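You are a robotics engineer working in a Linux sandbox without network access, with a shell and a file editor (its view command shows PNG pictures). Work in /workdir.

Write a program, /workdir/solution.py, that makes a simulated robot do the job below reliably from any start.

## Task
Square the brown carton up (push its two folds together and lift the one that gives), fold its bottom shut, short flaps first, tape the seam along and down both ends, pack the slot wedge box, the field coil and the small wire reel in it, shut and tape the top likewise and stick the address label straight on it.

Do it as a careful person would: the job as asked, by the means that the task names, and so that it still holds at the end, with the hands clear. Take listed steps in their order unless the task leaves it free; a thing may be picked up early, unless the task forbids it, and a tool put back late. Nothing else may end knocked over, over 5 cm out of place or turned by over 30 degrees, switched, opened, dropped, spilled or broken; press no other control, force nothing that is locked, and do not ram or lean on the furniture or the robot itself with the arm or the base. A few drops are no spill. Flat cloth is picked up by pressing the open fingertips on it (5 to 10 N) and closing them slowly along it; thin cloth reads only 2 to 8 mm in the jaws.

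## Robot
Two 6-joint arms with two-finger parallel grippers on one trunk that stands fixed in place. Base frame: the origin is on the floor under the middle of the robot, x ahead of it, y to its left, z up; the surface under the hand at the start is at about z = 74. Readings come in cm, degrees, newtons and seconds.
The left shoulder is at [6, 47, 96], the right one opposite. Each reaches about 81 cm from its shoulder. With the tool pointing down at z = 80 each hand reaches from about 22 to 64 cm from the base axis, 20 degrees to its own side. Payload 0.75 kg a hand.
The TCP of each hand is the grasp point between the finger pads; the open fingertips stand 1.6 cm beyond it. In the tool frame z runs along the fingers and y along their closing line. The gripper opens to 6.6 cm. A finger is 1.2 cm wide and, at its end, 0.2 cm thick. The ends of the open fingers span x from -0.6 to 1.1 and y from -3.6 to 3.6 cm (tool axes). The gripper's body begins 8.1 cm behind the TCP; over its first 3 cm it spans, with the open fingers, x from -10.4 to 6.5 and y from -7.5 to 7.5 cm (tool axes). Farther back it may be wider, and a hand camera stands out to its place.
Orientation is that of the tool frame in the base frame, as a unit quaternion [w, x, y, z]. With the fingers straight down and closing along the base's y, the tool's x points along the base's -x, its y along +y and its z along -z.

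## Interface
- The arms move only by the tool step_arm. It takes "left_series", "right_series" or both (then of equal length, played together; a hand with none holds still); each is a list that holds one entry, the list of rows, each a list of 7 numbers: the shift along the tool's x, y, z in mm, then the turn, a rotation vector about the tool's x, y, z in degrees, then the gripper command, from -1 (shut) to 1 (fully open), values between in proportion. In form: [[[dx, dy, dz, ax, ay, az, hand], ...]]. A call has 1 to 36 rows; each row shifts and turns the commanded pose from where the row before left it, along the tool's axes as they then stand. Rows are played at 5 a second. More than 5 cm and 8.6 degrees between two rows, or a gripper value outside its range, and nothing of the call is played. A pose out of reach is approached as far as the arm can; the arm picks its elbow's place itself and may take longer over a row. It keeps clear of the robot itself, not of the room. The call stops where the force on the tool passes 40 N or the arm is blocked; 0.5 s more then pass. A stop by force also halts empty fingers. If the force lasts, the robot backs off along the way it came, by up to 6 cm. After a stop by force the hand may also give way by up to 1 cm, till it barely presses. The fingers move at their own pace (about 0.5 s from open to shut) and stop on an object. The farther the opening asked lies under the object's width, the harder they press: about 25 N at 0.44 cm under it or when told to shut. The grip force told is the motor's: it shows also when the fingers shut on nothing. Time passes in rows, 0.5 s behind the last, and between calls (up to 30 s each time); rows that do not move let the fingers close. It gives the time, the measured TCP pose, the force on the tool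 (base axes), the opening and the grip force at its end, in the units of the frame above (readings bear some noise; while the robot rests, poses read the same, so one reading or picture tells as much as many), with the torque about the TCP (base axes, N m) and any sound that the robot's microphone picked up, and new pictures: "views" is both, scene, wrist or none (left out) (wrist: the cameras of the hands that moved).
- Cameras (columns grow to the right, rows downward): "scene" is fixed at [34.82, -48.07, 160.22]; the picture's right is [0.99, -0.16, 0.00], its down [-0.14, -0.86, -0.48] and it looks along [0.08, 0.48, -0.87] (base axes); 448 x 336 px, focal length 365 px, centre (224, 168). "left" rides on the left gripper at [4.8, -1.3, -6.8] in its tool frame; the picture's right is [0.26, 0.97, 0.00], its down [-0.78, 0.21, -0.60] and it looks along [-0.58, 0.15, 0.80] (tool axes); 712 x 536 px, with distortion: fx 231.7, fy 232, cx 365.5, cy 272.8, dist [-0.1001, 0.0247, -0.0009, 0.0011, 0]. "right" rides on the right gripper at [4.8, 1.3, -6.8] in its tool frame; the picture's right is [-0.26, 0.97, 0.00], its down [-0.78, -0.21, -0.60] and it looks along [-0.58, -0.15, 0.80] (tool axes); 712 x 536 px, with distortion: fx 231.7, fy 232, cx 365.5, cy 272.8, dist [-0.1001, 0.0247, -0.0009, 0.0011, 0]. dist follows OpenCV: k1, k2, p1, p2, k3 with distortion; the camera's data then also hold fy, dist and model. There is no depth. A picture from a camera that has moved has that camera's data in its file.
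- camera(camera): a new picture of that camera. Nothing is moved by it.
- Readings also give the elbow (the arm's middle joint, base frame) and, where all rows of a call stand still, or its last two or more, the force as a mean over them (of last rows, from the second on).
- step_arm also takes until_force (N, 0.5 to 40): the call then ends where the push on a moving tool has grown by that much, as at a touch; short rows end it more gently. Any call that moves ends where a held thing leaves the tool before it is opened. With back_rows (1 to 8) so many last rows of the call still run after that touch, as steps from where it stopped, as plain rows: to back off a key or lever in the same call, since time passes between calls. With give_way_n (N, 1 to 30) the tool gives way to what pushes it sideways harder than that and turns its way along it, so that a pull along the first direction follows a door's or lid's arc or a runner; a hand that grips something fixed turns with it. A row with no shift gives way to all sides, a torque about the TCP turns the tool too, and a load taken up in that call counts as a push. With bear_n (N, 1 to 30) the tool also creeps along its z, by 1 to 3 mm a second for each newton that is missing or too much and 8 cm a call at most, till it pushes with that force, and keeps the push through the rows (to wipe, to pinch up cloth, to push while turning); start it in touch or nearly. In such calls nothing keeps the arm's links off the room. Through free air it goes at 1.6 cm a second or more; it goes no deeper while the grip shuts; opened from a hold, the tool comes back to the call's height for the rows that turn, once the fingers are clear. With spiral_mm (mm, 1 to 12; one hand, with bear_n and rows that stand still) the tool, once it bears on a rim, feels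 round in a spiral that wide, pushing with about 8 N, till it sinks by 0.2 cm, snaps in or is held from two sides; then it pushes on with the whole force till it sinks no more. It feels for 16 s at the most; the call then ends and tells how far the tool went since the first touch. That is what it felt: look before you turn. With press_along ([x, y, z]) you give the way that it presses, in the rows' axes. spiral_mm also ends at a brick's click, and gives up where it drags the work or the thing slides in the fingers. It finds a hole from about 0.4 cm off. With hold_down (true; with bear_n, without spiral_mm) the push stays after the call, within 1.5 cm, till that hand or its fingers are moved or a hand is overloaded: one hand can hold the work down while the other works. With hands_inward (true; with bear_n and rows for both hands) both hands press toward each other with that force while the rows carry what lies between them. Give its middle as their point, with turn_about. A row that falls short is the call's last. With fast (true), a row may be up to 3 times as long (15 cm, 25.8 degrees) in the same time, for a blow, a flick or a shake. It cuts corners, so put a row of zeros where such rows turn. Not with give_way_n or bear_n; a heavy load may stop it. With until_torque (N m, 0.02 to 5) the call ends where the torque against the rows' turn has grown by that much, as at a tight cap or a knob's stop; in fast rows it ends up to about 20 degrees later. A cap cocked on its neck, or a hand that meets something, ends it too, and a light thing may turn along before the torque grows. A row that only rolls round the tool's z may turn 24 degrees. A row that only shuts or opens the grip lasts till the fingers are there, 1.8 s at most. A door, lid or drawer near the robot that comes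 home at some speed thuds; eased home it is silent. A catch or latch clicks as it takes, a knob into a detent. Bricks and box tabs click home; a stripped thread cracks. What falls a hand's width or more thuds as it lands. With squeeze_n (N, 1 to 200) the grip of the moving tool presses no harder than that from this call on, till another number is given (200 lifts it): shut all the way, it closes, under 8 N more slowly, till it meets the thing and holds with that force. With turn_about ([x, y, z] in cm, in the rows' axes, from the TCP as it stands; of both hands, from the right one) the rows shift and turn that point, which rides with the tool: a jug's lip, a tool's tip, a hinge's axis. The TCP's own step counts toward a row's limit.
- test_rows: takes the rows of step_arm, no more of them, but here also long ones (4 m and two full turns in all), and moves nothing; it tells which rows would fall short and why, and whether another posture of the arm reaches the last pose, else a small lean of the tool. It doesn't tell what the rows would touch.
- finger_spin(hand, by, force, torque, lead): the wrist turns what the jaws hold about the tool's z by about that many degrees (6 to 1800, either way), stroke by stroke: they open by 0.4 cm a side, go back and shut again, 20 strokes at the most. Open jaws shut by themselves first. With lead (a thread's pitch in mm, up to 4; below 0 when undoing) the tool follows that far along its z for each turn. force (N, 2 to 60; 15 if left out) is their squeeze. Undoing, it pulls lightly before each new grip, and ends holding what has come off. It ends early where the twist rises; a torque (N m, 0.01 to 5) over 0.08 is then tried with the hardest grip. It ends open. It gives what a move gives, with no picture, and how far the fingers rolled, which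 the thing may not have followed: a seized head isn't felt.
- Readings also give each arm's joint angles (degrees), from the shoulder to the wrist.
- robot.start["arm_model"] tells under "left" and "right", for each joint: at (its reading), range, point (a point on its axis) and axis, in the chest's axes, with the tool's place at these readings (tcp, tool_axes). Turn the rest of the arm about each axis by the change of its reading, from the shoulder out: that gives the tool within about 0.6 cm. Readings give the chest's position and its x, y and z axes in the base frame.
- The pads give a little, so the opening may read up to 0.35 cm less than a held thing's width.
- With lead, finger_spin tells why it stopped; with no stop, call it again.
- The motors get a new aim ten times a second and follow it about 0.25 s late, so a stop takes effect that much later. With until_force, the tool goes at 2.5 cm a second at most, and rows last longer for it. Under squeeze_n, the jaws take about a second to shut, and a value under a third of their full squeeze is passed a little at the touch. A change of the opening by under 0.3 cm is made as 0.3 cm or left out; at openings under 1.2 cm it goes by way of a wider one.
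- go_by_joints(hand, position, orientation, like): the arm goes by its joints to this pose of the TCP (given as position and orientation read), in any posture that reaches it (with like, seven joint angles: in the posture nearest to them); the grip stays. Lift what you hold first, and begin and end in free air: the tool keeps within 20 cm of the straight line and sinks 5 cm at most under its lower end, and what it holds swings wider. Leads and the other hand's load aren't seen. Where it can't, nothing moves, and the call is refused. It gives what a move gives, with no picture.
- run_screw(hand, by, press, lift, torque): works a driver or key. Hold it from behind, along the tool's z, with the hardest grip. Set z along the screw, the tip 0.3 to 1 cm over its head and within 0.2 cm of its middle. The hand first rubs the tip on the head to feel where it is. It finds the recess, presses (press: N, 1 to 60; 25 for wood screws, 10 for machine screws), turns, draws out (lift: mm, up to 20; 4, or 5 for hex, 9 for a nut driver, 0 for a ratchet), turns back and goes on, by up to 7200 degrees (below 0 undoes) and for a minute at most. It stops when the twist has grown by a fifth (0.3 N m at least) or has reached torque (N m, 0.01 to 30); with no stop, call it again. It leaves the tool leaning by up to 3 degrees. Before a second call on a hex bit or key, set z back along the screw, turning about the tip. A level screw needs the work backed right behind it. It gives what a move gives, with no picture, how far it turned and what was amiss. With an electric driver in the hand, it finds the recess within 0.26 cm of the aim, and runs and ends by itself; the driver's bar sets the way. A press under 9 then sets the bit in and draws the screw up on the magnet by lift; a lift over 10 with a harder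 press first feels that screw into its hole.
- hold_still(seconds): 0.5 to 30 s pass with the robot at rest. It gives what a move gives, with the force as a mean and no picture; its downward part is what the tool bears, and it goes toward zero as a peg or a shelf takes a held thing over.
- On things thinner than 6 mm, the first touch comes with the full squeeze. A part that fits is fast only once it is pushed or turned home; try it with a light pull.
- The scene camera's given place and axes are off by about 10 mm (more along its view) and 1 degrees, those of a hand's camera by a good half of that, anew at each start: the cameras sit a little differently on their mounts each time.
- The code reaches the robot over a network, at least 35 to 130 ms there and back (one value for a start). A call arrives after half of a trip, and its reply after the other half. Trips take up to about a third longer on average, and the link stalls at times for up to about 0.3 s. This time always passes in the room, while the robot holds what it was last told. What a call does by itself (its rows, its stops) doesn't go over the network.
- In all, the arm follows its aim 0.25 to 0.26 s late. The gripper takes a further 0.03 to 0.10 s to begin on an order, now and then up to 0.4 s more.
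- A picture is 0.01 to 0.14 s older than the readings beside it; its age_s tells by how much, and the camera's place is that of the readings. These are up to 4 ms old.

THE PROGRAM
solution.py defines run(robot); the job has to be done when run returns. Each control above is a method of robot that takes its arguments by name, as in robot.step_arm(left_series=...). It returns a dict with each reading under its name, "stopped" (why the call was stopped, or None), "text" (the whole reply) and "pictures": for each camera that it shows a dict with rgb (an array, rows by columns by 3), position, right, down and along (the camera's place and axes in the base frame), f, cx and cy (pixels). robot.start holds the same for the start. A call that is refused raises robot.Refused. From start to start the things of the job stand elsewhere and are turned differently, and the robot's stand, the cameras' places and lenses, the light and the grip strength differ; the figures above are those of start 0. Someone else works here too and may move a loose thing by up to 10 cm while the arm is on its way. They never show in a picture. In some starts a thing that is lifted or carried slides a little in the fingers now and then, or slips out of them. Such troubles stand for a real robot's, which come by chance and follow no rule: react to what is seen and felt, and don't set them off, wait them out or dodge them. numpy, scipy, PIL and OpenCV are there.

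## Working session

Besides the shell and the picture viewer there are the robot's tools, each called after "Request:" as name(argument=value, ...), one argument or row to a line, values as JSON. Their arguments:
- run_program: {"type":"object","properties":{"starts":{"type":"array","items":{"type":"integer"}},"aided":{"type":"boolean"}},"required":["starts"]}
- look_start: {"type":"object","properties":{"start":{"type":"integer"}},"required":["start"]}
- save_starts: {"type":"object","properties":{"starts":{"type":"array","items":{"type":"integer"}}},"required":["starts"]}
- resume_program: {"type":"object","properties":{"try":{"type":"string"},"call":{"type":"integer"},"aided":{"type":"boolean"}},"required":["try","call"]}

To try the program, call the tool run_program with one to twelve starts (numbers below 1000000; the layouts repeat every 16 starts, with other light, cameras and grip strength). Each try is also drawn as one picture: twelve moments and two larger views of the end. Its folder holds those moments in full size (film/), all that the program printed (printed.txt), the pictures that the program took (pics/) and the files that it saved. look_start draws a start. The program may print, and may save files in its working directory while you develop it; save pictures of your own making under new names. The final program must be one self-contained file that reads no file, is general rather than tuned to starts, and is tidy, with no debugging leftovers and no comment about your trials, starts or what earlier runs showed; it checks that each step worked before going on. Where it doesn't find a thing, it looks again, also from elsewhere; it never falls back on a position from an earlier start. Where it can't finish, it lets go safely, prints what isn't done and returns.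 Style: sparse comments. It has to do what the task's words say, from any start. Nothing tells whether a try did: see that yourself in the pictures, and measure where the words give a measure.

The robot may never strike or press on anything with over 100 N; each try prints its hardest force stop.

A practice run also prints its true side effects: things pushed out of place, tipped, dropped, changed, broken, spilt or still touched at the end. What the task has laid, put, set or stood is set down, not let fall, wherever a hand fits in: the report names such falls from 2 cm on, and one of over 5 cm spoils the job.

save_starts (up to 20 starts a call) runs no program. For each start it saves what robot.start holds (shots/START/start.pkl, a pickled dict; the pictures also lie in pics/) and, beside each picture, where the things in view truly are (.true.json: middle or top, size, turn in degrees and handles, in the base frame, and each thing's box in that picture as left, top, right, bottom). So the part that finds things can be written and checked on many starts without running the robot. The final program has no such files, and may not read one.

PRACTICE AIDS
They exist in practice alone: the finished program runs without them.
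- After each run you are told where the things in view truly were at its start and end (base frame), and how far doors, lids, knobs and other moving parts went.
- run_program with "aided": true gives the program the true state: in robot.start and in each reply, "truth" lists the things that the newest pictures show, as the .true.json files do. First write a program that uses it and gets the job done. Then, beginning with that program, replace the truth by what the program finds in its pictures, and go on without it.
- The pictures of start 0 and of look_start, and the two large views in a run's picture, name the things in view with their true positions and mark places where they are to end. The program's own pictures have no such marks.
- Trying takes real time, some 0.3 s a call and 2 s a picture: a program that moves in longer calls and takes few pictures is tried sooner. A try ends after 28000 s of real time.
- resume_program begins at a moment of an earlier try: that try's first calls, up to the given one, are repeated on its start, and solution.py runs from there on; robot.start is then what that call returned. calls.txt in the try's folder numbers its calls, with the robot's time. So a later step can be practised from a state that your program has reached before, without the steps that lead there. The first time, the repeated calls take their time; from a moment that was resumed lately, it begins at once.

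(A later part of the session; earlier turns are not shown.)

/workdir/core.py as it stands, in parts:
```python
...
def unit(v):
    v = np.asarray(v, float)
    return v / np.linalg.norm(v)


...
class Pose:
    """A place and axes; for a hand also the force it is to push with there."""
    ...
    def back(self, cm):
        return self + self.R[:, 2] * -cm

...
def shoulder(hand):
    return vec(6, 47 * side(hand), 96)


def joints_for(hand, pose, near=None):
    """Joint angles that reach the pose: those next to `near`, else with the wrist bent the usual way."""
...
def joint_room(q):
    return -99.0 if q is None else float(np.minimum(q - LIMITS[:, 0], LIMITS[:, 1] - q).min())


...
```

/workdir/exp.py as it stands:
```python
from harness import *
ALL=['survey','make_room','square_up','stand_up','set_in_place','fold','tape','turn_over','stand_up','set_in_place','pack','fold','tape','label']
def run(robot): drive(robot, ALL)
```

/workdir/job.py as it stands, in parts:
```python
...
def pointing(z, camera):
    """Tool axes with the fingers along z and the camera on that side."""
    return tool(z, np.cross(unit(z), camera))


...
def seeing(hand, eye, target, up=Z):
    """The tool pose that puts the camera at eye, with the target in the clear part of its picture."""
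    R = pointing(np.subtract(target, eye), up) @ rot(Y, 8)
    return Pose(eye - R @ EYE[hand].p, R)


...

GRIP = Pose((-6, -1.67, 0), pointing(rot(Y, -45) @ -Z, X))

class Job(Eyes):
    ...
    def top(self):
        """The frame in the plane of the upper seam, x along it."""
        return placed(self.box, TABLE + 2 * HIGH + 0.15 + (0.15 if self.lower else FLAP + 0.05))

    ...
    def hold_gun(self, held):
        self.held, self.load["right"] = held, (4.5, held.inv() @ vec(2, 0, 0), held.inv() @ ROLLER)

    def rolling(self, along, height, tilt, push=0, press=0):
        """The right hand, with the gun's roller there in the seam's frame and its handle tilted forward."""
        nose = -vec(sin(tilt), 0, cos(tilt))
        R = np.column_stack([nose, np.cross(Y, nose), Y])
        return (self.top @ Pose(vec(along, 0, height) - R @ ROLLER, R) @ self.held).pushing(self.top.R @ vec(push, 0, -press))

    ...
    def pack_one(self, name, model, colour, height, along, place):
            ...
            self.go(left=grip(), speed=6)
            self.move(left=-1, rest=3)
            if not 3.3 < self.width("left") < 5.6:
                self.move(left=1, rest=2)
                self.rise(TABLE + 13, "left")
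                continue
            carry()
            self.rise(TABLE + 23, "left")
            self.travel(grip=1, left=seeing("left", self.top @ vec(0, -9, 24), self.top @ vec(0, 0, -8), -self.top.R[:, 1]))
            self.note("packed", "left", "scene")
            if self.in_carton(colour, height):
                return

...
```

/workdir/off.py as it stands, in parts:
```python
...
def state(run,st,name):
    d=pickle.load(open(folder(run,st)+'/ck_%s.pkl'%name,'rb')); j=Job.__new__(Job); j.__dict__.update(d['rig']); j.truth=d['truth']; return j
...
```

```bash
cd /workdir && python3 - <<'EOF'
from off import *
j=state(78,8,'fold')
P=[(-18,4,0),(-14,-4.5,0),(-8,2.8,0),(-4,1.2,5),(6,1.2,42),(9,1.2,45),(13.3,1.2,48),(13.8,-.3,56),(11.3,-3.4,56),(11.3,-3.8,38),(11.3,-3.8,26),(11.3,-3.8,20),(11.3,-3.8,14),(14.3,-3.3,35),(14.3,8,20),(14.3,3,35),(12,7,30),(-5,12,0)]
print(P)
for lower in (0,90):
  j.lower=lower
  for box in ((35.5,-4,147),(35.7,-3.2,148.4),(35.5,-6,147)):
    j.box[:3]=box
    for g in (35,45,56):
        j.hold_gun(Pose((-6, -1.67, 0), pointing(rot(Y, -g) @ -Z, X)))
        o=[]
        for p in P:
            h=j.rolling(*p); q=joints_for('right',h)
            o.append('%4.1f/%-3.0f'%(np.linalg.norm(h.back(20).p-shoulder('right')),joint_room(q)))
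        print(lower,box[1],g,' '.join(o))
EOF
```

```text
[(-18, 4, 0), (-14, -4.5, 0), (-8, 2.8, 0), (-4, 1.2, 5), (6, 1.2, 42), (9, 1.2, 45), (13.3, 1.2, 48), (13.8, -0.3, 56), (11.3, -3.4, 56), (11.3, -3.8, 38), (11.3, -3.8, 26), (11.3, -3.8, 20), (11.3, -3.8, 14), (14.3, -3.3, 35), (14.3, 8, 20), (14.3, 3, 35), (12, 7, 30), (-5, 12, 0)]
0 -4 35 52.8/57  46.5/60  48.6/66  46.4/69  48.4/56  50.2/51  53.0/43  53.8/36  51.2/38  48.6/51  46.9/58  46.0/61  45.2/64  50.0/49  54.0/58  52.9/50  53.4/56  54.2/62 
0 -4 45 55.9/51  49.5/57  51.9/61  49.7/65  51.9/51  53.7/45  56.5/36  57.2/28  54.7/32  52.0/46  50.2/54  49.4/57  48.5/60  53.4/44  57.4/46  56.3/43  56.9/48  57.6/45 
0 -4 56 59.5/31  53.1/52  55.6/53  53.5/58  55.7/42  57.5/36  60.3/21  61.0/-99 58.4/22  55.7/39  54.0/47  53.1/51  52.3/54  57.1/36  61.2/-99 60.1/24  60.7/-99 61.4/-99
0 -3.2 35 53.7/54  47.4/58  49.4/64  47.1/68  48.5/56  50.2/51  52.9/43  53.6/36  51.1/38  48.6/51  47.0/58  46.2/61  45.5/63  50.0/49  54.1/58  52.9/51  53.5/56  54.9/59 
0 -3.2 45 56.9/48  50.5/55  52.7/59  50.4/63  51.9/50  53.6/45  56.4/36  57.0/29  54.5/32  52.0/46  50.3/54  49.6/57  48.8/60  53.3/44  57.5/46  56.3/44  57.0/48  58.3/41 
0 -3.2 56 60.4/19  54.0/49  56.4/51  54.2/56  55.8/43  57.5/36  60.2/22  60.8/-99 58.3/23  55.8/39  54.1/47  53.4/51  52.6/54  57.1/36  61.3/-99 60.1/24  60.8/-99 62.0/-99
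0 -6 35 52.2/59  45.6/62  47.7/68  45.2/72  46.7/60  48.4/55  51.2/47  51.9/40  49.3/42  46.8/54  45.1/62  44.3/65  43.5/68  48.2/53  52.5/62  51.2/55  51.9/60  53.3/66 
0 -6 45 55.3/53  48.7/59  51.0/64  48.6/68  50.1/55  51.9/49  54.7/41  55.4/33  52.8/36  50.2/50  48.5/58  47.7/61  46.9/64  51.6/49  55.9/51  54.6/49  55.3/50  56.7/50 
0 -6 56 58.7/38  52.2/54  54.7/54  52.4/60  54.0/44  55.7/39  58.5/31  59.1/22  56.5/28  53.9/43  52.3/52  51.5/55  50.7/58  55.3/41  59.7/29  58.4/33  59.1/31  60.4/17 
90 -4 35 48.7/57  43.2/56  44.3/65  42.1/67  45.4/52  47.4/47  50.6/39  52.0/31  49.8/32  46.2/46  43.8/54  42.8/57  41.8/60  47.4/45  49.5/60  49.5/49  49.3/56  49.0/68 
90 -4 45 51.7/53  46.1/54  47.5/62  45.3/64  48.7/48  50.8/43  53.9/34  55.4/25  53.2/27  49.4/42  47.0/51  45.9/54  44.9/57  50.6/42  52.9/54  52.9/44  52.7/51  52.4/63 
90 -4 56 55.2/47  49.5/51  51.2/56  49.1/59  52.5/42  54.6/36  57.7/26  59.1/15  56.8/20  53.1/37  50.7/46  49.6/50  48.6/53  54.3/36  56.6/45  56.6/36  56.5/43  56.1/50 
90 -3.2 35 49.7/55  44.3/54  45.2/63  42.9/66  45.4/52  47.4/47  50.4/40  51.8/32  49.7/32  46.1/46  44.0/53  43.0/57  42.1/59  47.4/45  49.6/59  49.5/49  49.4/56  49.7/66 
90 -3.2 45 52.7/51  47.1/52  48.4/60  46.1/63  48.8/48  50.8/43  53.8/35  55.2/26  53.0/27  49.4/42  47.2/51  46.2/54  45.2/57  50.6/42  53.0/54  52.8/44  52.8/51  53.1/61 
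90 -3.2 56 56.1/44  50.5/48  52.0/54  49.8/58  52.6/42  54.5/36  57.5/26  58.9/16  56.7/20  53.1/37  50.9/46  49.9/49  48.9/52  54.3/36  56.8/46  56.6/36  56.6/43  56.9/49 
90 -6 35 48.0/58  42.4/58  43.3/67  40.8/70  43.5/55  45.5/50  48.7/43  50.1/35  47.9/35  44.2/49  42.0/57  40.9/60  40.0/63  45.5/49  47.8/63  47.7/53  47.6/60  48.0/70 
90 -6 45 51.0/55  45.2/56  46.5/64  44.1/67  46.9/52  48.9/46  52.1/38  53.5/30  51.2/31  47.5/46  45.2/54  44.1/58  43.1/61  48.8/45  51.2/59  51.1/48  51.0/55  51.4/65 
90 -6 56 54.4/49  48.6/53  50.1/59  47.8/62  50.7/46  52.7/40  55.8/31  57.2/22  54.9/25  51.2/41  48.9/50  47.8/54  46.9/57  52.4/40  55.0/48  54.8/42  54.8/46  55.1/51 
```

```bash
cd /workdir && sed -i 's/pointing(rot(Y, -45) @ -Z, X))/pointing(rot(Y, -36) @ -Z, X))/' job.py && python3 - <<'EOF'
from off import *
j=state(78,8,'pack2')
for eye in ((0,-12,21),(2,-9,20),(4,-6,20),(6,-5,20),(3,-5,19)):
  for up in (1,-1):
    way=unit((shoulder('left')-j.top.p)*(1,1,0))
    p=seeing('left',j.top@vec(*eye),j.top@vec(0,0,-8),up*way)
    print(eye,up,f1(j.top.inv()@p.p),'%.1f'%np.linalg.norm(p.back(20).p-shoulder('left')),joints_for('left',p))
print(j.top.R.T@way)
EOF
```

```text
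(0, -12, 21) 1 [-4.0 -8.8 14.3] 63.4 None
(0, -12, 21) -1 [4.0 -9.5 14.0] 50.6 [ 43.2  22.1  78.1  25.7  69.7 159.4]
(2, -9, 20) 1 [-2.5 -6.4 13.4] 61.4 None
(2, -9, 20) -1 [5.5 -7.1 12.6] 48.4 [ 48.8  18.7  85.2  19.8  60.7 163.8]
(4, -6, 20) 1 [-1.0 -4.1 13.5] 60.1 [ 53.2  50.7  25.4   8.  100.3  -4.9]
(4, -6, 20) -1 [6.9 -4.8 12.2] 47.1 [ 55.1  16.2  89.3  10.6  55.1 171.8]
(6, -5, 20) 1 [0.6 -3.3 13.8] 58.2 [55.7 40.5 43.8  4.3 88.9 -3.9]
(6, -5, 20) -1 [8.4 -4.1 12.0] 45.1 [ 58.3  12.8  95.1   5.6  49.2 176.2]
(3, -5, 19) 1 [-1.8 -3.3 12.3] 61.4 None
(3, -5, 19) -1 [6.2 -4.1 11.2] 48.4 [ 56.   19.7  85.2   9.1  57.6 173.3]
[ 0.9 -0.4  0. ]
```

```bash
cd /workdir && sed -i 's/self.top @ vec(0, -9, 24), self.top @ vec(0, 0, -8), -self.top.R\[:, 1\]/self.top @ vec(8, -5, 20), self.top @ vec(0, 0, -8), self.top.R[:, 0]/' job.py && for p in 0 -12; do echo PIV $p; PIV=$p python3 dry.py 8 2>&1 | cut -c1-200; done
```

```text
PIV 0
DRY call 1 left room/pos/q 49.27050438009505 [41.7 31.1 98.5] [23.   7.1 95.6  2.  76.7 22.5] jump 2 q2 -13
DRY call 123 left room/pos/q 33.05828956297404 [26.3 14.9 94.7] [ 32.8   4.4 144.9 113.2  60.5  28.9] jump 9 q2 -13
dry ok: calls 290 rows 2070
PIV -12
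DRY call 1 left room/pos/q 49.27050438009505 [41.7 31.1 98.5] [23.   7.1 95.6  2.  76.7 22.5] jump 2 q2 -13
DRY call 123 left room/pos/q 33.05828956297404 [26.3 14.9 94.7] [ 32.8   4.4 144.9 113.2  60.5  28.9] jump 9 q2 -13
dry ok: calls 290 rows 2070
```

Request:
run_program(
  starts=[16,17,18,19,20,21,22,23,24,25,26,27],
  aided=true,
)

```text
start 16: the program ran to its end; ended at 193 s after 139 calls; force stops 0; side effects: pk carton back bottom is still touched; pk gun is still touched; picture: runs/079_start16/film.png
truly, at the start (base frame, cm): brown carton middle [41.8, 6.2, 74.2], turned -72.0 degrees; slot wedge box middle [42.2, 31.7, 76.1], turned -101.0 degrees; brown carton inside top [37.5, 4.9, 81.8], turned -72.0 degrees; field coil middle [51.9, 34.7, 76.2], turned -101.0 degrees; small wire reel middle [50.1, 25.1, 76.5], turned -101.0 degrees; address label middle [34.2, -33.2, 81.5], turned -80.0 degrees; brown carton back bottom flap middle [38.0, -10.8, 75.1], turned to 0.0 degrees (shut 90.0, open 0.0); brown carton front bottom flap middle [33.3, 3.5, 74.2], turned to 0.0 degrees (shut 90.0, open 0.0); brown carton back wall middle [46.4, -8.0, 75.1], turned to 178.0 degrees (shut 90.0, open 0.0); brown carton left bottom flap middle [32.8, 6.5, 74.8], turned to 0.0 degrees (shut 90.0, open 0.0); brown carton left wall middle [40.8, 9.1, 74.8], turned to 2.0 degrees (shut 90.0, open 0.0); packing board middle [46.9, 30.8, 74.3], turned -101.0 degrees; brown carton back top flap middle [54.9, -5.2, 75.1], turned to 0.0 degrees (shut 90.0, open 0.0); brown carton front top flap middle [50.2, 9.0, 74.2], turned to 0.0 degrees (shut 90.0, open 0.0); brown carton left top flap middle [48.9, 11.8, 74.8], turned to 0.0 degrees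 (shut 90.0, open 0.0); label feeder middle [37.4, -32.7, 77.7], turned -80.0 degrees
truly, at the end (base frame, cm): brown carton middle [31.4, -10.1, 86.6], turned -31.0 degrees; slot wedge box middle [42.2, 31.6, 76.1], turned -100.0 degrees; brown carton inside top [35.3, -3.5, 91.1], turned -31.0 degrees; field coil middle [51.9, 34.7, 76.2], turned -101.0 degrees; small wire reel middle [50.1, 25.1, 76.5], turned -101.0 degrees; address label middle [34.2, -33.2, 81.5], turned -80.0 degrees; brown carton back bottom flap middle [37.7, -0.5, 91.7], turned to 90.3 degrees (shut 90.0, open 0.0); brown carton back wall middle [39.7, 2.8, 86.6], turned to 92.1 degrees (shut 90.0, open 0.0); brown carton right bottom flap middle [41.5, -7.1, 91.3], turned to 90.4 degrees (shut 90.0, open 0.0); blue tape gun middle [19.4, 6.4, 102.4], turned -29.0 degrees; brown carton front bottom flap middle [33.3, -6.9, 91.7], turned to 90.3 degrees (shut 90.0, open 0.0); brown carton left bottom flap middle [29.6, -0.3, 91.2], turned to 91.5 degrees (shut 90.0, open 0.0); brown carton right wall middle [44.7, -9.1, 86.6], turned to 87.9 degrees (shut 90.0, open 0.0); brown carton left wall middle [26.4, 1.8, 86.6], turned to 87.9 degrees (shut 90.0, open 0.0); brown carton right top flap middle [44.7, -9.1, 78.1], turned to -0.0 degrees (shut 90.0, open 0.0); brown carton front top flap middle [31.4, -10.0, 77.8], turned to 2.0 degrees (shut 90.0, open 0.0)
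truly, parts that move: brown carton back bottom flap turns from 90 (shut) to 0 (open) degrees: 0 at the start, -1.5 to 90.4 on the way, 90.3 at the end; brown carton front bottom flap turns from 90 (shut) to 0 (open) degrees: 0 at the start, -1.5 to 90.4 on the way, 90.3 at the end; brown carton back wall turns from 90 (shut) to 0 (open) degrees: 178 at the start, 45 to 178 on the way, 92.1 at the end; brown carton left bottom flap turns from 90 (shut) to 0 (open) degrees: 0 at the start, -1.4 to 169.9 on the way, 91.5 at the end; brown carton left wall turns from 90 (shut) to 0 (open) degrees: 2 at the start, 2 to 135 on the way, 87.9 at the end; brown carton back top flap turns from 90 (shut) to 0 (open) degrees: 0 at the start, -0.6 to 5.5 on the way, -0.6 at the end; brown carton front top flap turns from 90 (shut) to 0 (open) degrees: 0 at the start, -3.6 to 2.6 on the way, 2 at the end; brown carton left top flap turns from 90 (shut) to 0 (open) degrees: 0 at the start, 0 to 0 on the way, 0 at the end

start 17: the program ran to its end; ended at 267 s after 185 calls; force stops 1, the hardest at 42 N; side effects: none; picture: runs/079_start17/film.png
truly, at the start (base frame, cm): brown carton middle [42.4, 7.5, 74.2], turned -103.0 degrees; slot wedge box middle [43.6, 32.5, 76.1], turned -88.0 degrees; brown carton inside top [38.1, 8.5, 81.8], turned -103.0 degrees; field coil middle [52.4, 37.6, 76.2], turned -88.0 degrees; small wire reel middle [52.7, 27.9, 76.5], turned -88.0 degrees; address label middle [36.6, -31.2, 81.5], turned -101.0 degrees; brown carton back wall middle [38.9, -7.1, 75.1], turned to 178.0 degrees (shut 90.0, open 0.0); brown carton back bottom flap middle [30.3, -5.0, 75.1], turned to 0.0 degrees (shut 90.0, open 0.0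); brown carton back top flap middle [47.6, -9.2, 75.1], turned to 0.0 degrees (shut 90.0, open 0.0); packing board middle [48.4, 32.7, 74.3], turned -88.0 degrees; brown carton front bottom flap middle [33.8, 9.5, 74.2], turned to 0.0 degrees (shut 90.0, open 0.0); brown carton left bottom flap middle [34.8, 12.4, 74.8], turned to 0.0 degrees (shut 90.0, open 0.0); brown carton left wall middle [43.1, 10.4, 74.8], turned to 2.0 degrees (shut 90.0, open 0.0); brown carton front top flap middle [51.0, 5.4, 74.2], turned to 0.0 degrees (shut 90.0, open 0.0); brown carton left top flap middle [51.4, 8.4, 74.8], turned to 0.0 degrees (shut 90.0, open 0.0); label feeder middle [39.8, -31.8, 77.7], turned -101.0 degrees
truly, at the end (base frame, cm): brown carton middle [49.8, 2.1, 79.2], turned -92.0 degrees; slot wedge box middle [43.6, 32.5, 76.1], turned -88.0 degrees; brown carton inside top [42.1, 2.3, 74.8], turned -92.0 degrees; field coil middle [52.4, 37.6, 76.2], turned -88.0 degrees; small wire reel middle [52.7, 27.9, 76.5], turned -88.0 degrees; address label middle [36.6, -31.2, 81.5], turned -101.0 degrees; brown carton back top flap middle [34.5, 2.1, 88.1], turned to 1.3 degrees (shut 90.0, open 0.0); brown carton front top flap middle [49.8, 2.1, 88.1], turned to 0.9 degrees (shut 90.0, open 0.0); brown carton left top flap middle [42.4, 12.9, 87.7], turned to -1.5 degrees (shut 90.0, open 0.0); brown carton right top flap middle [41.8, -8.5, 87.7], turned to 0.2 degrees (shut 90.0, open 0.0); brown carton back wall middle [34.4, 2.1, 79.2], turned to 91.8 degrees (shut 90.0, open 0.0); brown carton left wall middle [42.4, 12.8, 79.2], turned to 88.2 degrees (shut 90.0, open 0.0); brown carton right wall middle [41.8, -8.6, 79.2], turned to 88.2 degrees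 (shut 90.0, open 0.0); brown carton back bottom flap middle [38.3, 2.0, 74.2], turned to 90.2 degrees (shut 90.0, open 0.0); brown carton left bottom flap middle [42.4, 9.0, 74.6], turned to 90.0 degrees (shut 90.0, open 0.0); brown carton front bottom flap middle [46.0, 2.2, 74.2], turned to 90.3 degrees (shut 90.0, open 0.0)
truly, parts that move: brown carton back wall turns from 90 (shut) to 0 (open) degrees: 178 at the start, 45 to 178 on the way, 91.8 at the end; brown carton back bottom flap turns from 90 (shut) to 0 (open) degrees: 0 at the start, -1.5 to 90.3 on the way, 90.2 at the end; brown carton back top flap turns from 90 (shut) to 0 (open) degrees: 0 at the start, -0.1 to 6.6 on the way, 1.3 at the end; brown carton front bottom flap turns from 90 (shut) to 0 (open) degrees: 0 at the start, -1.5 to 90.4 on the way, 90.3 at the end; brown carton left bottom flap turns from 90 (shut) to 0 (open) degrees: 0 at the start, -1.4 to 170.1 on the way, 90 at the end; brown carton left wall turns from 90 (shut) to 0 (open) degrees: 2 at the start, 2 to 135 on the way, 88.2 at the end; brown carton front top flap turns from 90 (shut) to 0 (open) degrees: 0 at the start, -4.4 to 1.6 on the way, 0.9 at the end; brown carton left top flap turns from 90 (shut) to 0 (open) degrees: 0 at the start, -1.5 to 1 on the way, -1.5 at the end

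start 18: the program ran to its end; ended at 350 s after 243 calls; force stops 0; side effects: none; picture: runs/079_start18/film.png
truly, at the start (base frame, cm): brown carton middle [42.0, 6.8, 74.2], turned -101.0 degrees; slot wedge box middle [40.4, 31.4, 76.1], turned -91.0 degrees; brown carton inside top [37.7, 7.6, 81.8], turned -101.0 degrees; field coil middle [49.5, 36.1, 76.2], turned -91.0 degrees; small wire reel middle [49.4, 26.3, 76.5], turned -91.0 degrees; address label middle [36.4, -35.7, 81.5], turned -56.0 degrees; brown carton back bottom flap middle [30.5, -6.3, 75.1], turned to 0.0 degrees (shut 90.0, open 0.0); brown carton right bottom flap middle [30.3, -9.3, 74.4], turned to -0.0 degrees (shut 90.0, open 0.0); brown carton back wall middle [39.2, -7.9, 75.1], turned to 178.0 degrees (shut 90.0, open 0.0); brown carton right wall middle [38.7, -10.9, 74.4], turned to 2.0 degrees (shut 90.0, open 0.0); packing board middle [45.2, 31.3, 74.3], turned -91.0 degrees; brown carton front bottom flap middle [33.3, 8.4, 74.2], turned to 0.0 degrees (shut 90.0, open 0.0); brown carton left bottom flap middle [34.3, 11.3, 74.8], turned to 0.0 degrees (shut 90.0, open 0.0); brown carton back top flap middle [48.0, -9.6, 75.1], turned to 0.0 degrees (shut 90.0, open 0.0); brown carton right top flap middle [47.0, -12.5, 74.4], turned to -0.0 degrees (shut 90.0, open 0.0); brown carton left wall middle [42.6, 9.7, 74.8], turned to 2.0 degrees (shut 90.0, open 0.0)
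truly, at the end (base frame, cm): brown carton middle [44.7, 8.5, 89.5], turned -34.0 degrees; slot wedge box middle [40.4, 31.4, 76.1], turned -91.0 degrees; field coil middle [49.5, 36.1, 76.2], turned -91.0 degrees; small wire reel middle [49.4, 26.3, 76.5], turned -91.0 degrees; address label middle [36.4, -35.7, 81.5], turned -56.0 degrees; brown carton front top flap middle [39.7, 1.2, 89.2], turned to 5.1 degrees (shut 90.0, open 0.0); brown carton front bottom flap middle [47.5, 12.7, 85.7], turned to 90.1 degrees (shut 90.0, open 0.0); brown carton left wall middle [36.1, 14.3, 81.8], turned to 87.7 degrees (shut 90.0, open 0.0); brown carton left top flap middle [31.3, 7.3, 81.8], turned to 0.6 degrees (shut 90.0, open 0.0); brown carton right top flap middle [49.0, -4.7, 81.9], turned to 0.0 degrees (shut 90.0, open 0.0); brown carton right wall middle [53.8, 2.3, 81.9], turned to 87.7 degrees (shut 90.0, open 0.0); brown carton back wall middle [45.2, 8.2, 74.2], turned to 92.3 degrees (shut 90.0, open 0.0); brown carton back top flap middle [40.2, 0.8, 74.2], turned to 0.9 degrees (shut 90.0, open 0.0); packing board middle [45.2, 31.3, 74.3], turned -91.0 degrees; label feeder middle [39.1, -33.8, 77.7], turned -56.0 degrees; carton leaflet middle [77.3, 1.8, 87.3], turned -91.0 degrees
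truly, parts that move: brown carton back bottom flap turns from 90 (shut) to 0 (open) degrees: 0 at the start, -1.5 to 90.3 on the way, 90.3 at the end; brown carton right bottom flap turns from 90 (shut) to 0 (open) degrees: -0 at the start, -0 to 165.7 on the way, 89.9 at the end; brown carton back wall turns from 90 (shut) to 0 (open) degrees: 178 at the start, 45 to 178 on the way, 92.3 at the end; brown carton right wall turns from 90 (shut) to 0 (open) degrees: 2 at the start, 2 to 135 on the way, 87.7 at the end; brown carton front bottom flap turns from 90 (shut) to 0 (open) degrees: 0 at the start, -1.5 to 90.3 on the way, 90.1 at the end; brown carton left bottom flap turns from 90 (shut) to 0 (open) degrees: 0 at the start, -1.6 to 163.1 on the way, 89.9 at the end; brown carton back top flap turns from 90 (shut) to 0 (open) degrees: 0 at the start, 0 to 5.1 on the way, 0.9 at the end; brown carton right top flap turns from 90 (shut) to 0 (open) degrees: -0 at the start, -0 to -0 on the way, 0 at the end

start 19: the program ran to its end; ended at 200 s after 136 calls; force stops 0; side effects: pk carton back bottom is still touched; pk gun is still touched; picture: runs/079_start19/film.png
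truly, at the start (base frame, cm): brown carton middle [46.5, 6.7, 74.2], turned -94.0 degrees; slot wedge box middle [43.7, 32.4, 76.1], turned -95.0 degrees; brown carton inside top [42.0, 7.0, 81.8], turned -94.0 degrees; field coil middle [53.1, 36.3, 76.2], turned -95.0 degrees; small wire reel middle [52.2, 26.6, 76.5], turned -95.0 degrees; address label middle [33.7, -32.3, 81.5], turned -100.0 degrees; packing board middle [48.5, 31.9, 74.3], turned -95.0 degrees; brown carton left bottom flap middle [38.2, 10.3, 74.8], turned to 0.0 degrees (shut 90.0, open 0.0); brown carton back bottom flap middle [36.6, -7.6, 75.1], turned to 0.0 degrees (shut 90.0, open 0.0); brown carton left wall middle [46.7, 9.7, 74.8], turned to 2.0 degrees (shut 90.0, open 0.0); brown carton right bottom flap middle [36.8, -10.6, 74.4], turned to -0.0 degrees (shut 90.0, open 0.0); brown carton front bottom flap middle [37.6, 7.3, 74.2], turned to 0.0 degrees (shut 90.0, open 0.0); brown carton left top flap middle [55.2, 9.1, 74.8], turned to 0.0 degrees (shut 90.0, open 0.0); brown carton back wall middle [45.5, -8.2, 75.1], turned to 178.0 degrees (shut 90.0, open 0.0); brown carton right wall middle [45.2, -11.3, 74.4], turned to 2.0 degrees (shut 90.0, open 0.0); brown carton front top flap middle [55.4, 6.1, 74.2], turned to 0.0 degrees (shut 90.0, open 0.0)
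truly, at the end (base frame, cm): brown carton middle [31.7, -9.5, 86.6], turned -29.0 degrees; slot wedge box middle [43.7, 32.3, 76.1], turned -95.0 degrees; brown carton inside top [35.4, -2.8, 91.1], turned -29.0 degrees; field coil middle [53.1, 36.3, 76.2], turned -95.0 degrees; small wire reel middle [52.2, 26.6, 76.5], turned -95.0 degrees; address label middle [33.7, -32.3, 81.5], turned -100.0 degrees; brown carton back bottom flap middle [37.7, 0.3, 91.7], turned to 90.4 degrees (shut 90.0, open 0.0); brown carton back wall middle [39.6, 3.7, 86.6], turned to 92.3 degrees (shut 90.0, open 0.0); brown carton right bottom flap middle [41.7, -6.1, 91.2], turned to 92.2 degrees (shut 90.0, open 0.0); blue tape gun middle [19.6, 6.6, 102.0], turned -24.0 degrees; brown carton front bottom flap middle [33.5, -6.2, 91.7], turned to 90.4 degrees (shut 90.0, open 0.0); brown carton left bottom flap middle [29.5, 0.3, 91.1], turned to 92.6 degrees (shut 90.0, open 0.0); brown carton right wall middle [45.0, -8.0, 86.6], turned to 87.7 degrees (shut 90.0, open 0.0); brown carton left wall middle [26.3, 2.2, 86.6], turned to 87.7 degrees (shut 90.0, open 0.0); brown carton right top flap middle [45.0, -8.1, 78.1], turned to -0.0 degrees (shut 90.0, open 0.0); brown carton front top flap middle [31.7, -9.4, 77.8], turned to 1.9 degrees (shut 90.0, open 0.0)
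truly, parts that move: brown carton left bottom flap turns from 90 (shut) to 0 (open) degrees: 0 at the start, -2 to 172 on the way, 92.6 at the end; brown carton back bottom flap turns from 90 (shut) to 0 (open) degrees: 0 at the start, -1.5 to 90.6 on the way, 90.4 at the end; brown carton left wall turns from 90 (shut) to 0 (open) degrees: 2 at the start, 2 to 126.5 on the way, 87.7 at the end; brown carton right bottom flap turns from 90 (shut) to 0 (open) degrees: -0 at the start, -0 to 165.7 on the way, 92.2 at the end; brown carton front bottom flap turns from 90 (shut) to 0 (open) degrees: 0 at the start, -1.4 to 90.6 on the way, 90.4 at the end; brown carton left top flap turns from 90 (shut) to 0 (open) degrees: 0 at the start, 0 to 1.3 on the way, 1.2 at the end; brown carton back wall turns from 90 (shut) to 0 (open) degrees: 178 at the start, 53.5 to 178 on the way, 92.3 at the end; brown carton right wall turns from 90 (shut) to 0 (open) degrees: 2 at the start, 2 to 126.5 on the way, 87.7 at the end

start 20: the program ran to its end; ended at 134 s after 103 calls; force stops 0; side effects: pk gun is still touched; picture: runs/079_start20/film.png
truly, at the start (base frame, cm): brown carton middle [42.6, 7.3, 74.2], turned -97.0 degrees; slot wedge box middle [43.0, 30.0, 76.1], turned -88.0 degrees; brown carton inside top [38.2, 7.9, 81.8], turned -97.0 degrees; field coil middle [51.9, 35.1, 76.2], turned -88.0 degrees; small wire reel middle [52.1, 25.3, 76.5], turned -88.0 degrees; address label middle [33.4, -30.9, 81.5], turned -100.0 degrees; brown carton back bottom flap middle [32.0, -6.5, 75.1], turned to 0.0 degrees (shut 90.0, open 0.0); brown carton front bottom flap middle [33.8, 8.4, 74.2], turned to 0.0 degrees (shut 90.0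, open 0.0); brown carton back wall middle [40.8, -7.6, 75.1], turned to 178.0 degrees (shut 90.0, open 0.0); brown carton left bottom flap middle [34.6, 11.3, 74.8], turned to 0.0 degrees (shut 90.0, open 0.0); brown carton left wall middle [43.0, 10.3, 74.8], turned to 2.0 degrees (shut 90.0, open 0.0); brown carton back top flap middle [49.6, -8.6, 75.1], turned to 0.0 degrees (shut 90.0, open 0.0); brown carton front top flap middle [51.4, 6.3, 74.2], turned to 0.0 degrees (shut 90.0, open 0.0); brown carton left top flap middle [51.4, 9.3, 74.8], turned to 0.0 degrees (shut 90.0, open 0.0); packing board middle [47.8, 30.2, 74.3], turned -88.0 degrees; label feeder middle [36.6, -31.5, 77.7], turned -100.0 degrees
truly, at the end (base frame, cm): brown carton middle [31.6, -10.0, 86.6], turned -33.0 degrees; slot wedge box middle [43.0, 30.0, 76.1], turned -88.0 degrees; brown carton inside top [35.8, -3.6, 91.1], turned -33.0 degrees; field coil middle [51.9, 35.1, 76.2], turned -88.0 degrees; small wire reel middle [52.1, 25.3, 76.5], turned -88.0 degrees; address label middle [33.4, -30.9, 81.5], turned -100.0 degrees; blue tape gun middle [57.1, -40.7, 82.0], turned 108.0 degrees; brown carton back bottom flap middle [39.0, 0.3, 94.4], turned to 45.1 degrees (shut 90.0, open 0.0); brown carton back wall middle [40.5, 2.5, 86.6], turned to 92.2 degrees (shut 90.0, open 0.0); brown carton right bottom flap middle [41.9, -7.4, 91.4], turned to 89.3 degrees (shut 90.0, open 0.0); brown carton left bottom flap middle [30.2, -0.1, 91.3], turned to 89.9 degrees (shut 90.0, open 0.0); brown carton front bottom flap middle [33.1, -7.7, 94.4], turned to 45.6 degrees (shut 90.0, open 0.0); brown carton right wall middle [45.0, -9.6, 86.6], turned to 87.8 degrees (shut 90.0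, open 0.0); brown carton left wall middle [27.1, 2.1, 86.6], turned to 87.8 degrees (shut 90.0, open 0.0); brown carton back top flap middle [40.5, 2.5, 77.8], turned to 1.2 degrees (shut 90.0, open 0.0); label feeder middle [36.6, -31.5, 77.7], turned -100.0 degrees
truly, parts that move: brown carton back bottom flap turns from 90 (shut) to 0 (open) degrees: 0 at the start, -1.5 to 90.3 on the way, 45.1 at the end; brown carton front bottom flap turns from 90 (shut) to 0 (open) degrees: 0 at the start, -1.5 to 90.3 on the way, 45.6 at the end; brown carton back wall turns from 90 (shut) to 0 (open) degrees: 178 at the start, 45 to 178 on the way, 92.2 at the end; brown carton left bottom flap turns from 90 (shut) to 0 (open) degrees: 0 at the start, -1.2 to 168.5 on the way, 89.9 at the end; brown carton left wall turns from 90 (shut) to 0 (open) degrees: 2 at the start, 2 to 135 on the way, 87.8 at the end; brown carton back top flap turns from 90 (shut) to 0 (open) degrees: 0 at the start, 0 to 6.9 on the way, 1.2 at the end; brown carton front top flap turns from 90 (shut) to 0 (open) degrees: 0 at the start, -3.3 to 0.1 on the way, 0.1 at the end; brown carton left top flap turns from 90 (shut) to 0 (open) degrees: 0 at the start, 0 to 1 on the way, 1 at the end

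start 21: the program ran to its end; ended at 319 s after 228 calls; force stops 0; side effects: none; picture: runs/079_start21/film.png
truly, at the start (base frame, cm): brown carton middle [41.8, 6.2, 74.2], turned -79.0 degrees; slot wedge box middle [42.3, 30.9, 76.1], turned -99.0 degrees; brown carton inside top [37.5, 5.4, 81.8], turned -79.0 degrees; field coil middle [52.0, 34.2, 76.2], turned -99.0 degrees; small wire reel middle [50.4, 24.5, 76.5], turned -99.0 degrees; address label middle [36.5, -31.8, 81.5], turned -102.0 degrees; brown carton back bottom flap middle [36.0, -10.2, 75.1], turned to 0.0 degrees (shut 90.0, open 0.0); packing board middle [47.0, 30.1, 74.3], turned -99.0 degrees; brown carton back wall middle [44.7, -8.5, 75.1], turned to 178.0 degrees (shut 90.0, open 0.0); brown carton front bottom flap middle [33.1, 4.5, 74.2], turned to 0.0 degrees (shut 90.0, open 0.0); brown carton left bottom flap middle [32.9, 7.5, 74.8], turned to 0.0 degrees (shut 90.0, open 0.0); brown carton left top flap middle [49.6, 10.8, 74.8], turned to 0.0 degrees (shut 90.0, open 0.0); brown carton left wall middle [41.3, 9.2, 74.8], turned to 2.0 degrees (shut 90.0, open 0.0); brown carton back top flap middle [53.4, -6.8, 75.1], turned to 0.0 degrees (shut 90.0, open 0.0); brown carton front top flap middle [50.6, 7.9, 74.2], turned to 0.0 degrees (shut 90.0, open 0.0); label feeder middle [39.7, -32.5, 77.7], turned -102.0 degrees
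truly, at the end (base frame, cm): brown carton middle [37.0, 0.1, 89.5], turned -46.0 degrees; slot wedge box middle [42.3, 30.9, 76.1], turned -99.0 degrees; field coil middle [52.0, 34.2, 76.2], turned -99.0 degrees; small wire reel middle [50.4, 24.5, 76.5], turned -99.0 degrees; address label middle [36.5, -31.8, 81.5], turned -102.0 degrees; brown carton front top flap middle [30.6, -6.1, 89.1], turned to 6.5 degrees (shut 90.0, open 0.0); brown carton front bottom flap middle [40.6, 3.7, 85.7], turned to 90.2 degrees (shut 90.0, open 0.0); brown carton right top flap middle [38.5, -13.6, 81.9], turned to 1.1 degrees (shut 90.0, open 0.0); brown carton left wall middle [29.7, 7.6, 81.8], turned to 87.7 degrees (shut 90.0, open 0.0); brown carton left top flap middle [23.7, 1.6, 81.8], turned to 0.9 degrees (shut 90.0, open 0.0); brown carton back top flap middle [31.0, -6.5, 74.2], turned to 1.0 degrees (shut 90.0, open 0.0); label feeder middle [39.7, -32.5, 77.7], turned -102.0 degrees; packing board middle [47.0, 30.1, 74.3], turned -99.0 degrees; blue tape gun middle [57.2, -38.4, 76.9], turned 88.0 degrees; carton leaflet middle [73.7, 1.7, 87.3], turned -92.0 degrees
truly, parts that move: brown carton back bottom flap turns from 90 (shut) to 0 (open) degrees: 0 at the start, -1.5 to 90.3 on the way, 90.2 at the end; brown carton back wall turns from 90 (shut) to 0 (open) degrees: 178 at the start, 45 to 178 on the way, 92.4 at the end; brown carton front bottom flap turns from 90 (shut) to 0 (open) degrees: 0 at the start, -1.5 to 90.3 on the way, 90.2 at the end; brown carton left bottom flap turns from 90 (shut) to 0 (open) degrees: 0 at the start, -2 to 168 on the way, 89.9 at the end; brown carton left top flap turns from 90 (shut) to 0 (open) degrees: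 0 at the start, 0 to 1.9 on the way, 0.9 at the end; brown carton left wall turns from 90 (shut) to 0 (open) degrees: 2 at the start, 2 to 135 on the way, 87.7 at the end; brown carton back top flap turns from 90 (shut) to 0 (open) degrees: 0 at the start, -0.4 to 7.2 on the way, 1 at the end; brown carton front top flap turns from 90 (shut) to 0 (open) degrees: 0 at the start, -5 to 19.7 on the way, 6.5 at the end

start 22: the program ran to its end; ended at 87 s after 69 calls; force stops 0; side effects: none; picture: runs/079_start22/film.png
truly, at the start (base frame, cm): brown carton middle [41.5, 6.7, 74.2], turned -86.0 degrees; slot wedge box middle [41.9, 33.3, 76.1], turned -100.0 degrees; brown carton inside top [37.0, 6.4, 81.8], turned -86.0 degrees; field coil middle [51.5, 36.6, 76.2], turned -100.0 degrees; small wire reel middle [49.9, 26.9, 76.5], turned -100.0 degrees; address label middle [34.7, -29.9, 81.5], turned -114.0 degrees; brown carton back bottom flap middle [33.6, -8.9, 75.1], turned to 0.0 degrees (shut 90.0, open 0.0); packing board middle [46.6, 32.5, 74.3], turned -100.0 degrees; brown carton back wall middle [42.4, -8.3, 75.1], turned to 178.0 degrees (shut 90.0, open 0.0); brown carton front bottom flap middle [32.6, 6.1, 74.2], turned to 0.0 degrees (shut 90.0, open 0.0); brown carton left bottom flap middle [32.8, 9.1, 74.8], turned to 0.0 degrees (shut 90.0, open 0.0); brown carton left wall middle [41.3, 9.7, 74.8], turned to 2.0 degrees (shut 90.0, open 0.0); brown carton back top flap middle [51.3, -7.7, 75.1], turned to 0.0 degrees (shut 90.0, open 0.0); label feeder middle [37.7, -31.3, 77.7], turned -114.0 degrees; brown carton left top flap middle [49.8, 10.2, 74.8], turned to 0.0 degrees (shut 90.0, open 0.0);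 brown carton front top flap middle [50.3, 7.3, 74.2], turned to 0.0 degrees (shut 90.0, open 0.0)
truly, at the end (base frame, cm): brown carton middle [46.9, 3.2, 74.2], turned -93.0 degrees; slot wedge box middle [41.9, 33.3, 76.1], turned -100.0 degrees; field coil middle [51.5, 36.6, 76.2], turned -100.0 degrees; small wire reel middle [49.9, 26.9, 76.5], turned -100.0 degrees; address label middle [34.7, -29.9, 81.5], turned -114.0 degrees; brown carton back bottom flap middle [38.0, 1.5, 89.4], turned to -0.3 degrees (shut 90.0, open 0.0); brown carton back wall middle [46.8, 1.0, 89.4], turned to 98.2 degrees (shut 90.0, open 0.0); brown carton right bottom flap middle [37.9, -8.3, 81.7], turned to -1.3 degrees (shut 90.0, open 0.0); brown carton left bottom flap middle [38.9, 13.3, 81.8], turned to -1.4 degrees (shut 90.0, open 0.0); brown carton back top flap middle [55.7, 0.6, 89.4], turned to 0.2 degrees (shut 90.0, open 0.0); brown carton right wall middle [46.4, -8.6, 81.8], turned to 81.8 degrees (shut 90.0, open 0.0); brown carton left wall middle [47.4, 12.8, 81.8], turned to 81.8 degrees (shut 90.0, open 0.0); brown carton right top flap middle [54.9, -8.9, 81.8], turned to 1.4 degrees (shut 90.0, open 0.0); brown carton left top flap middle [55.9, 12.5, 81.8], turned to -1.3 degrees (shut 90.0, open 0.0); brown carton front bottom flap middle [38.1, 3.6, 74.2], turned to 0.4 degrees (shut 90.0, open 0.0); label feeder middle [37.7, -31.3, 77.7], turned -114.0 degrees
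truly, parts that move: brown carton back bottom flap turns from 90 (shut) to 0 (open) degrees: 0 at the start, -0.3 to 9.7 on the way, -0.3 at the end; brown carton back wall turns from 90 (shut) to 0 (open) degrees: 178 at the start, 45 to 178 on the way, 98.2 at the end; brown carton front bottom flap turns from 90 (shut) to 0 (open) degrees: 0 at the start, 0 to 0.4 on the way, 0.4 at the end; brown carton left bottom flap turns from 90 (shut) to 0 (open) degrees: 0 at the start, -1.4 to 0.4 on the way, -1.4 at the end; brown carton left wall turns from 90 (shut) to 0 (open) degrees: 2 at the start, 2 to 135 on the way, 81.8 at the end; brown carton back top flap turns from 90 (shut) to 0 (open) degrees: 0 at the start, 0 to 0.2 on the way, 0.2 at the end; brown carton left top flap turns from 90 (shut) to 0 (open) degrees: 0 at the start, -1.8 to 0 on the way, -1.3 at the end; brown carton front top flap turns from 90 (shut) to 0 (open) degrees: 0 at the start, 0 to 9.1 on the way, 0.9 at the end

start 23: the program ran to its end; ended at 315 s after 213 calls; force stops 0; side effects: pk wedges is still touched; picture: runs/079_start23/film.png
truly, at the start (base frame, cm): brown carton middle [43.4, 7.6, 74.2], turned -73.0 degrees; slot wedge box middle [41.4, 30.9, 76.1], turned -90.0 degrees; brown carton inside top [39.1, 6.3, 81.8], turned -73.0 degrees; field coil middle [50.4, 35.8, 76.2], turned -90.0 degrees; small wire reel middle [50.4, 26.0, 76.5], turned -90.0 degrees; address label middle [36.4, -30.2, 81.5], turned -77.0 degrees; brown carton back bottom flap middle [39.3, -9.3, 75.1], turned to 0.0 degrees (shut 90.0, open 0.0); brown carton front bottom flap middle [34.9, 5.0, 74.2], turned to 0.0 degrees (shut 90.0, open 0.0);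 brown carton left bottom flap middle [34.3, 8.0, 74.8], turned to 0.0 degrees (shut 90.0, open 0.0); brown carton back wall middle [47.8, -6.7, 75.1], turned to 178.0 degrees (shut 90.0, open 0.0); brown carton left wall middle [42.5, 10.5, 74.8], turned to 2.0 degrees (shut 90.0, open 0.0); packing board middle [46.2, 30.9, 74.3], turned -90.0 degrees; label feeder middle [39.6, -29.5, 77.7], turned -77.0 degrees; brown carton back top flap middle [56.3, -4.1, 75.1], turned to 0.0 degrees (shut 90.0, open 0.0); brown carton front top flap middle [51.8, 10.2, 74.2], turned to 0.0 degrees (shut 90.0, open 0.0); brown carton left top flap middle [50.6, 13.0, 74.8], turned to 0.0 degrees (shut 90.0, open 0.0)
truly, at the end (base frame, cm): brown carton middle [41.7, 0.8, 79.2], turned -55.0 degrees; slot wedge box middle [41.4, 30.8, 96.2], turned -89.0 degrees; field coil middle [50.4, 35.8, 76.2], turned -90.0 degrees; small wire reel middle [50.5, 26.0, 76.5], turned -89.0 degrees; address label middle [36.4, -30.2, 81.5], turned -77.0 degrees; packing board middle [46.2, 31.0, 74.3], turned -90.0 degrees; brown carton back top flap middle [28.9, -8.6, 88.1], turned to -8.1 degrees (shut 90.0, open 0.0); label feeder middle [39.6, -29.5, 77.7], turned -77.0 degrees; brown carton left top flap middle [29.4, 5.0, 87.7], turned to 0.2 degrees (shut 90.0, open 0.0); brown carton front top flap middle [42.1, 1.1, 88.1], turned to -7.9 degrees (shut 90.0, open 0.0); brown carton right wall middle [41.6, -12.5, 79.2], turned to 88.1 degrees (shut 90.0, open 0.0); brown carton back wall middle [29.3, -8.3, 79.2], turned to 91.9 degrees (shut 90.0, open 0.0); brown carton left wall middle [29.4, 5.0, 79.2], turned to 88.1 degrees (shut 90.0, open 0.0); brown carton right bottom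 flap middle [39.3, -9.5, 74.6], turned to 89.9 degrees (shut 90.0, open 0.0); blue tape gun middle [56.1, -39.1, 76.9], turned 85.0 degrees; brown carton left bottom flap middle [31.7, 2.0, 74.6], turned to 89.9 degrees (shut 90.0, open 0.0)
truly, parts that move: brown carton back bottom flap turns from 90 (shut) to 0 (open) degrees: 0 at the start, -0.4 to 90.3 on the way, 90.1 at the end; brown carton front bottom flap turns from 90 (shut) to 0 (open) degrees: 0 at the start, 0 to 90.3 on the way, 90.2 at the end; brown carton left bottom flap turns from 90 (shut) to 0 (open) degrees: 0 at the start, -0.8 to 169.5 on the way, 89.9 at the end; brown carton back wall turns from 90 (shut) to 0 (open) degrees: 178 at the start, 45 to 178 on the way, 91.9 at the end; brown carton left wall turns from 90 (shut) to 0 (open) degrees: 2 at the start, 2 to 135 on the way, 88.1 at the end; brown carton back top flap turns from 90 (shut) to 0 (open) degrees: 0 at the start, -23.2 to 5 on the way, -8.1 at the end; brown carton front top flap turns from 90 (shut) to 0 (open) degrees: 0 at the start, -22 to 2.6 on the way, -7.9 at the end; brown carton left top flap turns from 90 (shut) to 0 (open) degrees: 0 at the start, 0 to 1.2 on the way, 0.2 at the end

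start 24: the program ran to its end; ended at 312 s after 214 calls; force stops 0; side effects: none; picture: runs/079_start24/film.png
truly, at the start (base frame, cm): brown carton middle [46.4, 6.8, 74.2], turned -86.0 degrees; slot wedge box middle [42.7, 32.4, 76.1], turned -86.0 degrees; brown carton inside top [42.0, 6.4, 81.8], turned -86.0 degrees; field coil middle [51.3, 37.8, 76.2], turned -86.0 degrees; small wire reel middle [52.0, 28.0, 76.5], turned -86.0 degrees; address label middle [35.4, -33.2, 81.5], turned -82.0 degrees; packing board middle [47.5, 32.7, 74.3], turned -86.0 degrees; brown carton back bottom flap middle [38.6, -8.8, 75.1], turned to 0.0 degrees (shut 90.0, open 0.0); brown carton front bottom flap middle [37.6, 6.1, 74.2], turned to 0.0 degrees (shut 90.0, open 0.0); brown carton left bottom flap middle [37.8, 9.2, 74.8], turned to 0.0 degrees (shut 90.0, open 0.0); brown carton back wall middle [47.5, -8.2, 75.1], turned to 178.0 degrees (shut 90.0, open 0.0); brown carton left wall middle [46.2, 9.8, 74.8], turned to 2.0 degrees (shut 90.0, open 0.0); label feeder middle [38.6, -32.7, 77.7], turned -82.0 degrees; brown carton left top flap middle [54.7, 10.4, 74.8], turned to 0.0 degrees (shut 90.0, open 0.0); brown carton back top flap middle [56.4, -7.6, 75.1], turned to 0.0 degrees (shut 90.0, open 0.0); brown carton front top flap middle [55.3, 7.4, 74.2], turned to 0.0 degrees (shut 90.0, open 0.0)
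truly, at the end (base frame, cm): brown carton middle [42.8, -0.4, 79.2], turned -67.0 degrees; slot wedge box middle [42.7, 32.3, 76.1], turned -86.0 degrees; brown carton inside top [35.8, -3.5, 74.8], turned -67.0 degrees; field coil middle [51.3, 37.8, 76.2], turned -86.0 degrees; small wire reel middle [52.0, 28.0, 76.5], turned -86.0 degrees; address label middle [35.4, -33.2, 81.5], turned -82.0 degrees; brown carton front top flap middle [43.3, -0.2, 88.1], turned to -8.1 degrees (shut 90.0, open 0.0); brown carton back top flap middle [28.4, -7.2, 88.1], turned to -8.0 degrees (shut 90.0, open 0.0); brown carton left top flap middle [31.7, 6.1, 87.7], turned to 0.8 degrees (shut 90.0, open 0.0); brown carton right top flap middle [40.1, -13.5, 87.7], turned to 0.2 degrees (shut 90.0, open 0.0); brown carton back wall middle [28.9, -7.0, 79.2], turned to 92.1 degrees (shut 90.0, open 0.0); brown carton left wall middle [31.6, 6.1, 79.2], turned to 87.9 degrees (shut 90.0, open 0.0); brown carton right wall middle [40.1, -13.5, 79.2], turned to 87.9 degrees (shut 90.0, open 0.0); brown carton left bottom flap middle [33.3, 2.7, 74.6], turned to 89.9 degrees (shut 90.0, open 0.0); brown carton right bottom flap middle [38.4, -10.1, 74.6], turned to 89.9 degrees (shut 90.0, open 0.0); brown carton front bottom flap middle [39.3, -1.9, 74.2], turned to 90.2 degrees (shut 90.0, open 0.0)
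truly, parts that move: brown carton back bottom flap turns from 90 (shut) to 0 (open) degrees: 0 at the start, -1.5 to 90.4 on the way, 90.1 at the end; brown carton front bottom flap turns from 90 (shut) to 0 (open) degrees: 0 at the start, -1.5 to 90.4 on the way, 90.2 at the end; brown carton left bottom flap turns from 90 (shut) to 0 (open) degrees: 0 at the start, -1 to 167 on the way, 89.9 at the end; brown carton back wall turns from 90 (shut) to 0 (open) degrees: 178 at the start, 45 to 178 on the way, 92.1 at the end; brown carton left wall turns from 90 (shut) to 0 (open) degrees: 2 at the start, 2 to 135 on the way, 87.9 at the end; brown carton left top flap turns from 90 (shut) to 0 (open) degrees: 0 at the start, 0 to 2.4 on the way, 0.8 at the end; brown carton back top flap turns from 90 (shut) to 0 (open) degrees: 0 at the start, -21.8 to 4.3 on the way, -8 at the end; brown carton front top flap turns from 90 (shut) to 0 (open) degrees: 0 at the start, -22 to 1.2 on the way, -8.1 at the end

start 25: the program ran to its end; ended at 44 s after 38 calls; force stops 0; side effects: pk carton right is still touched; picture: runs/079_start25/film.png
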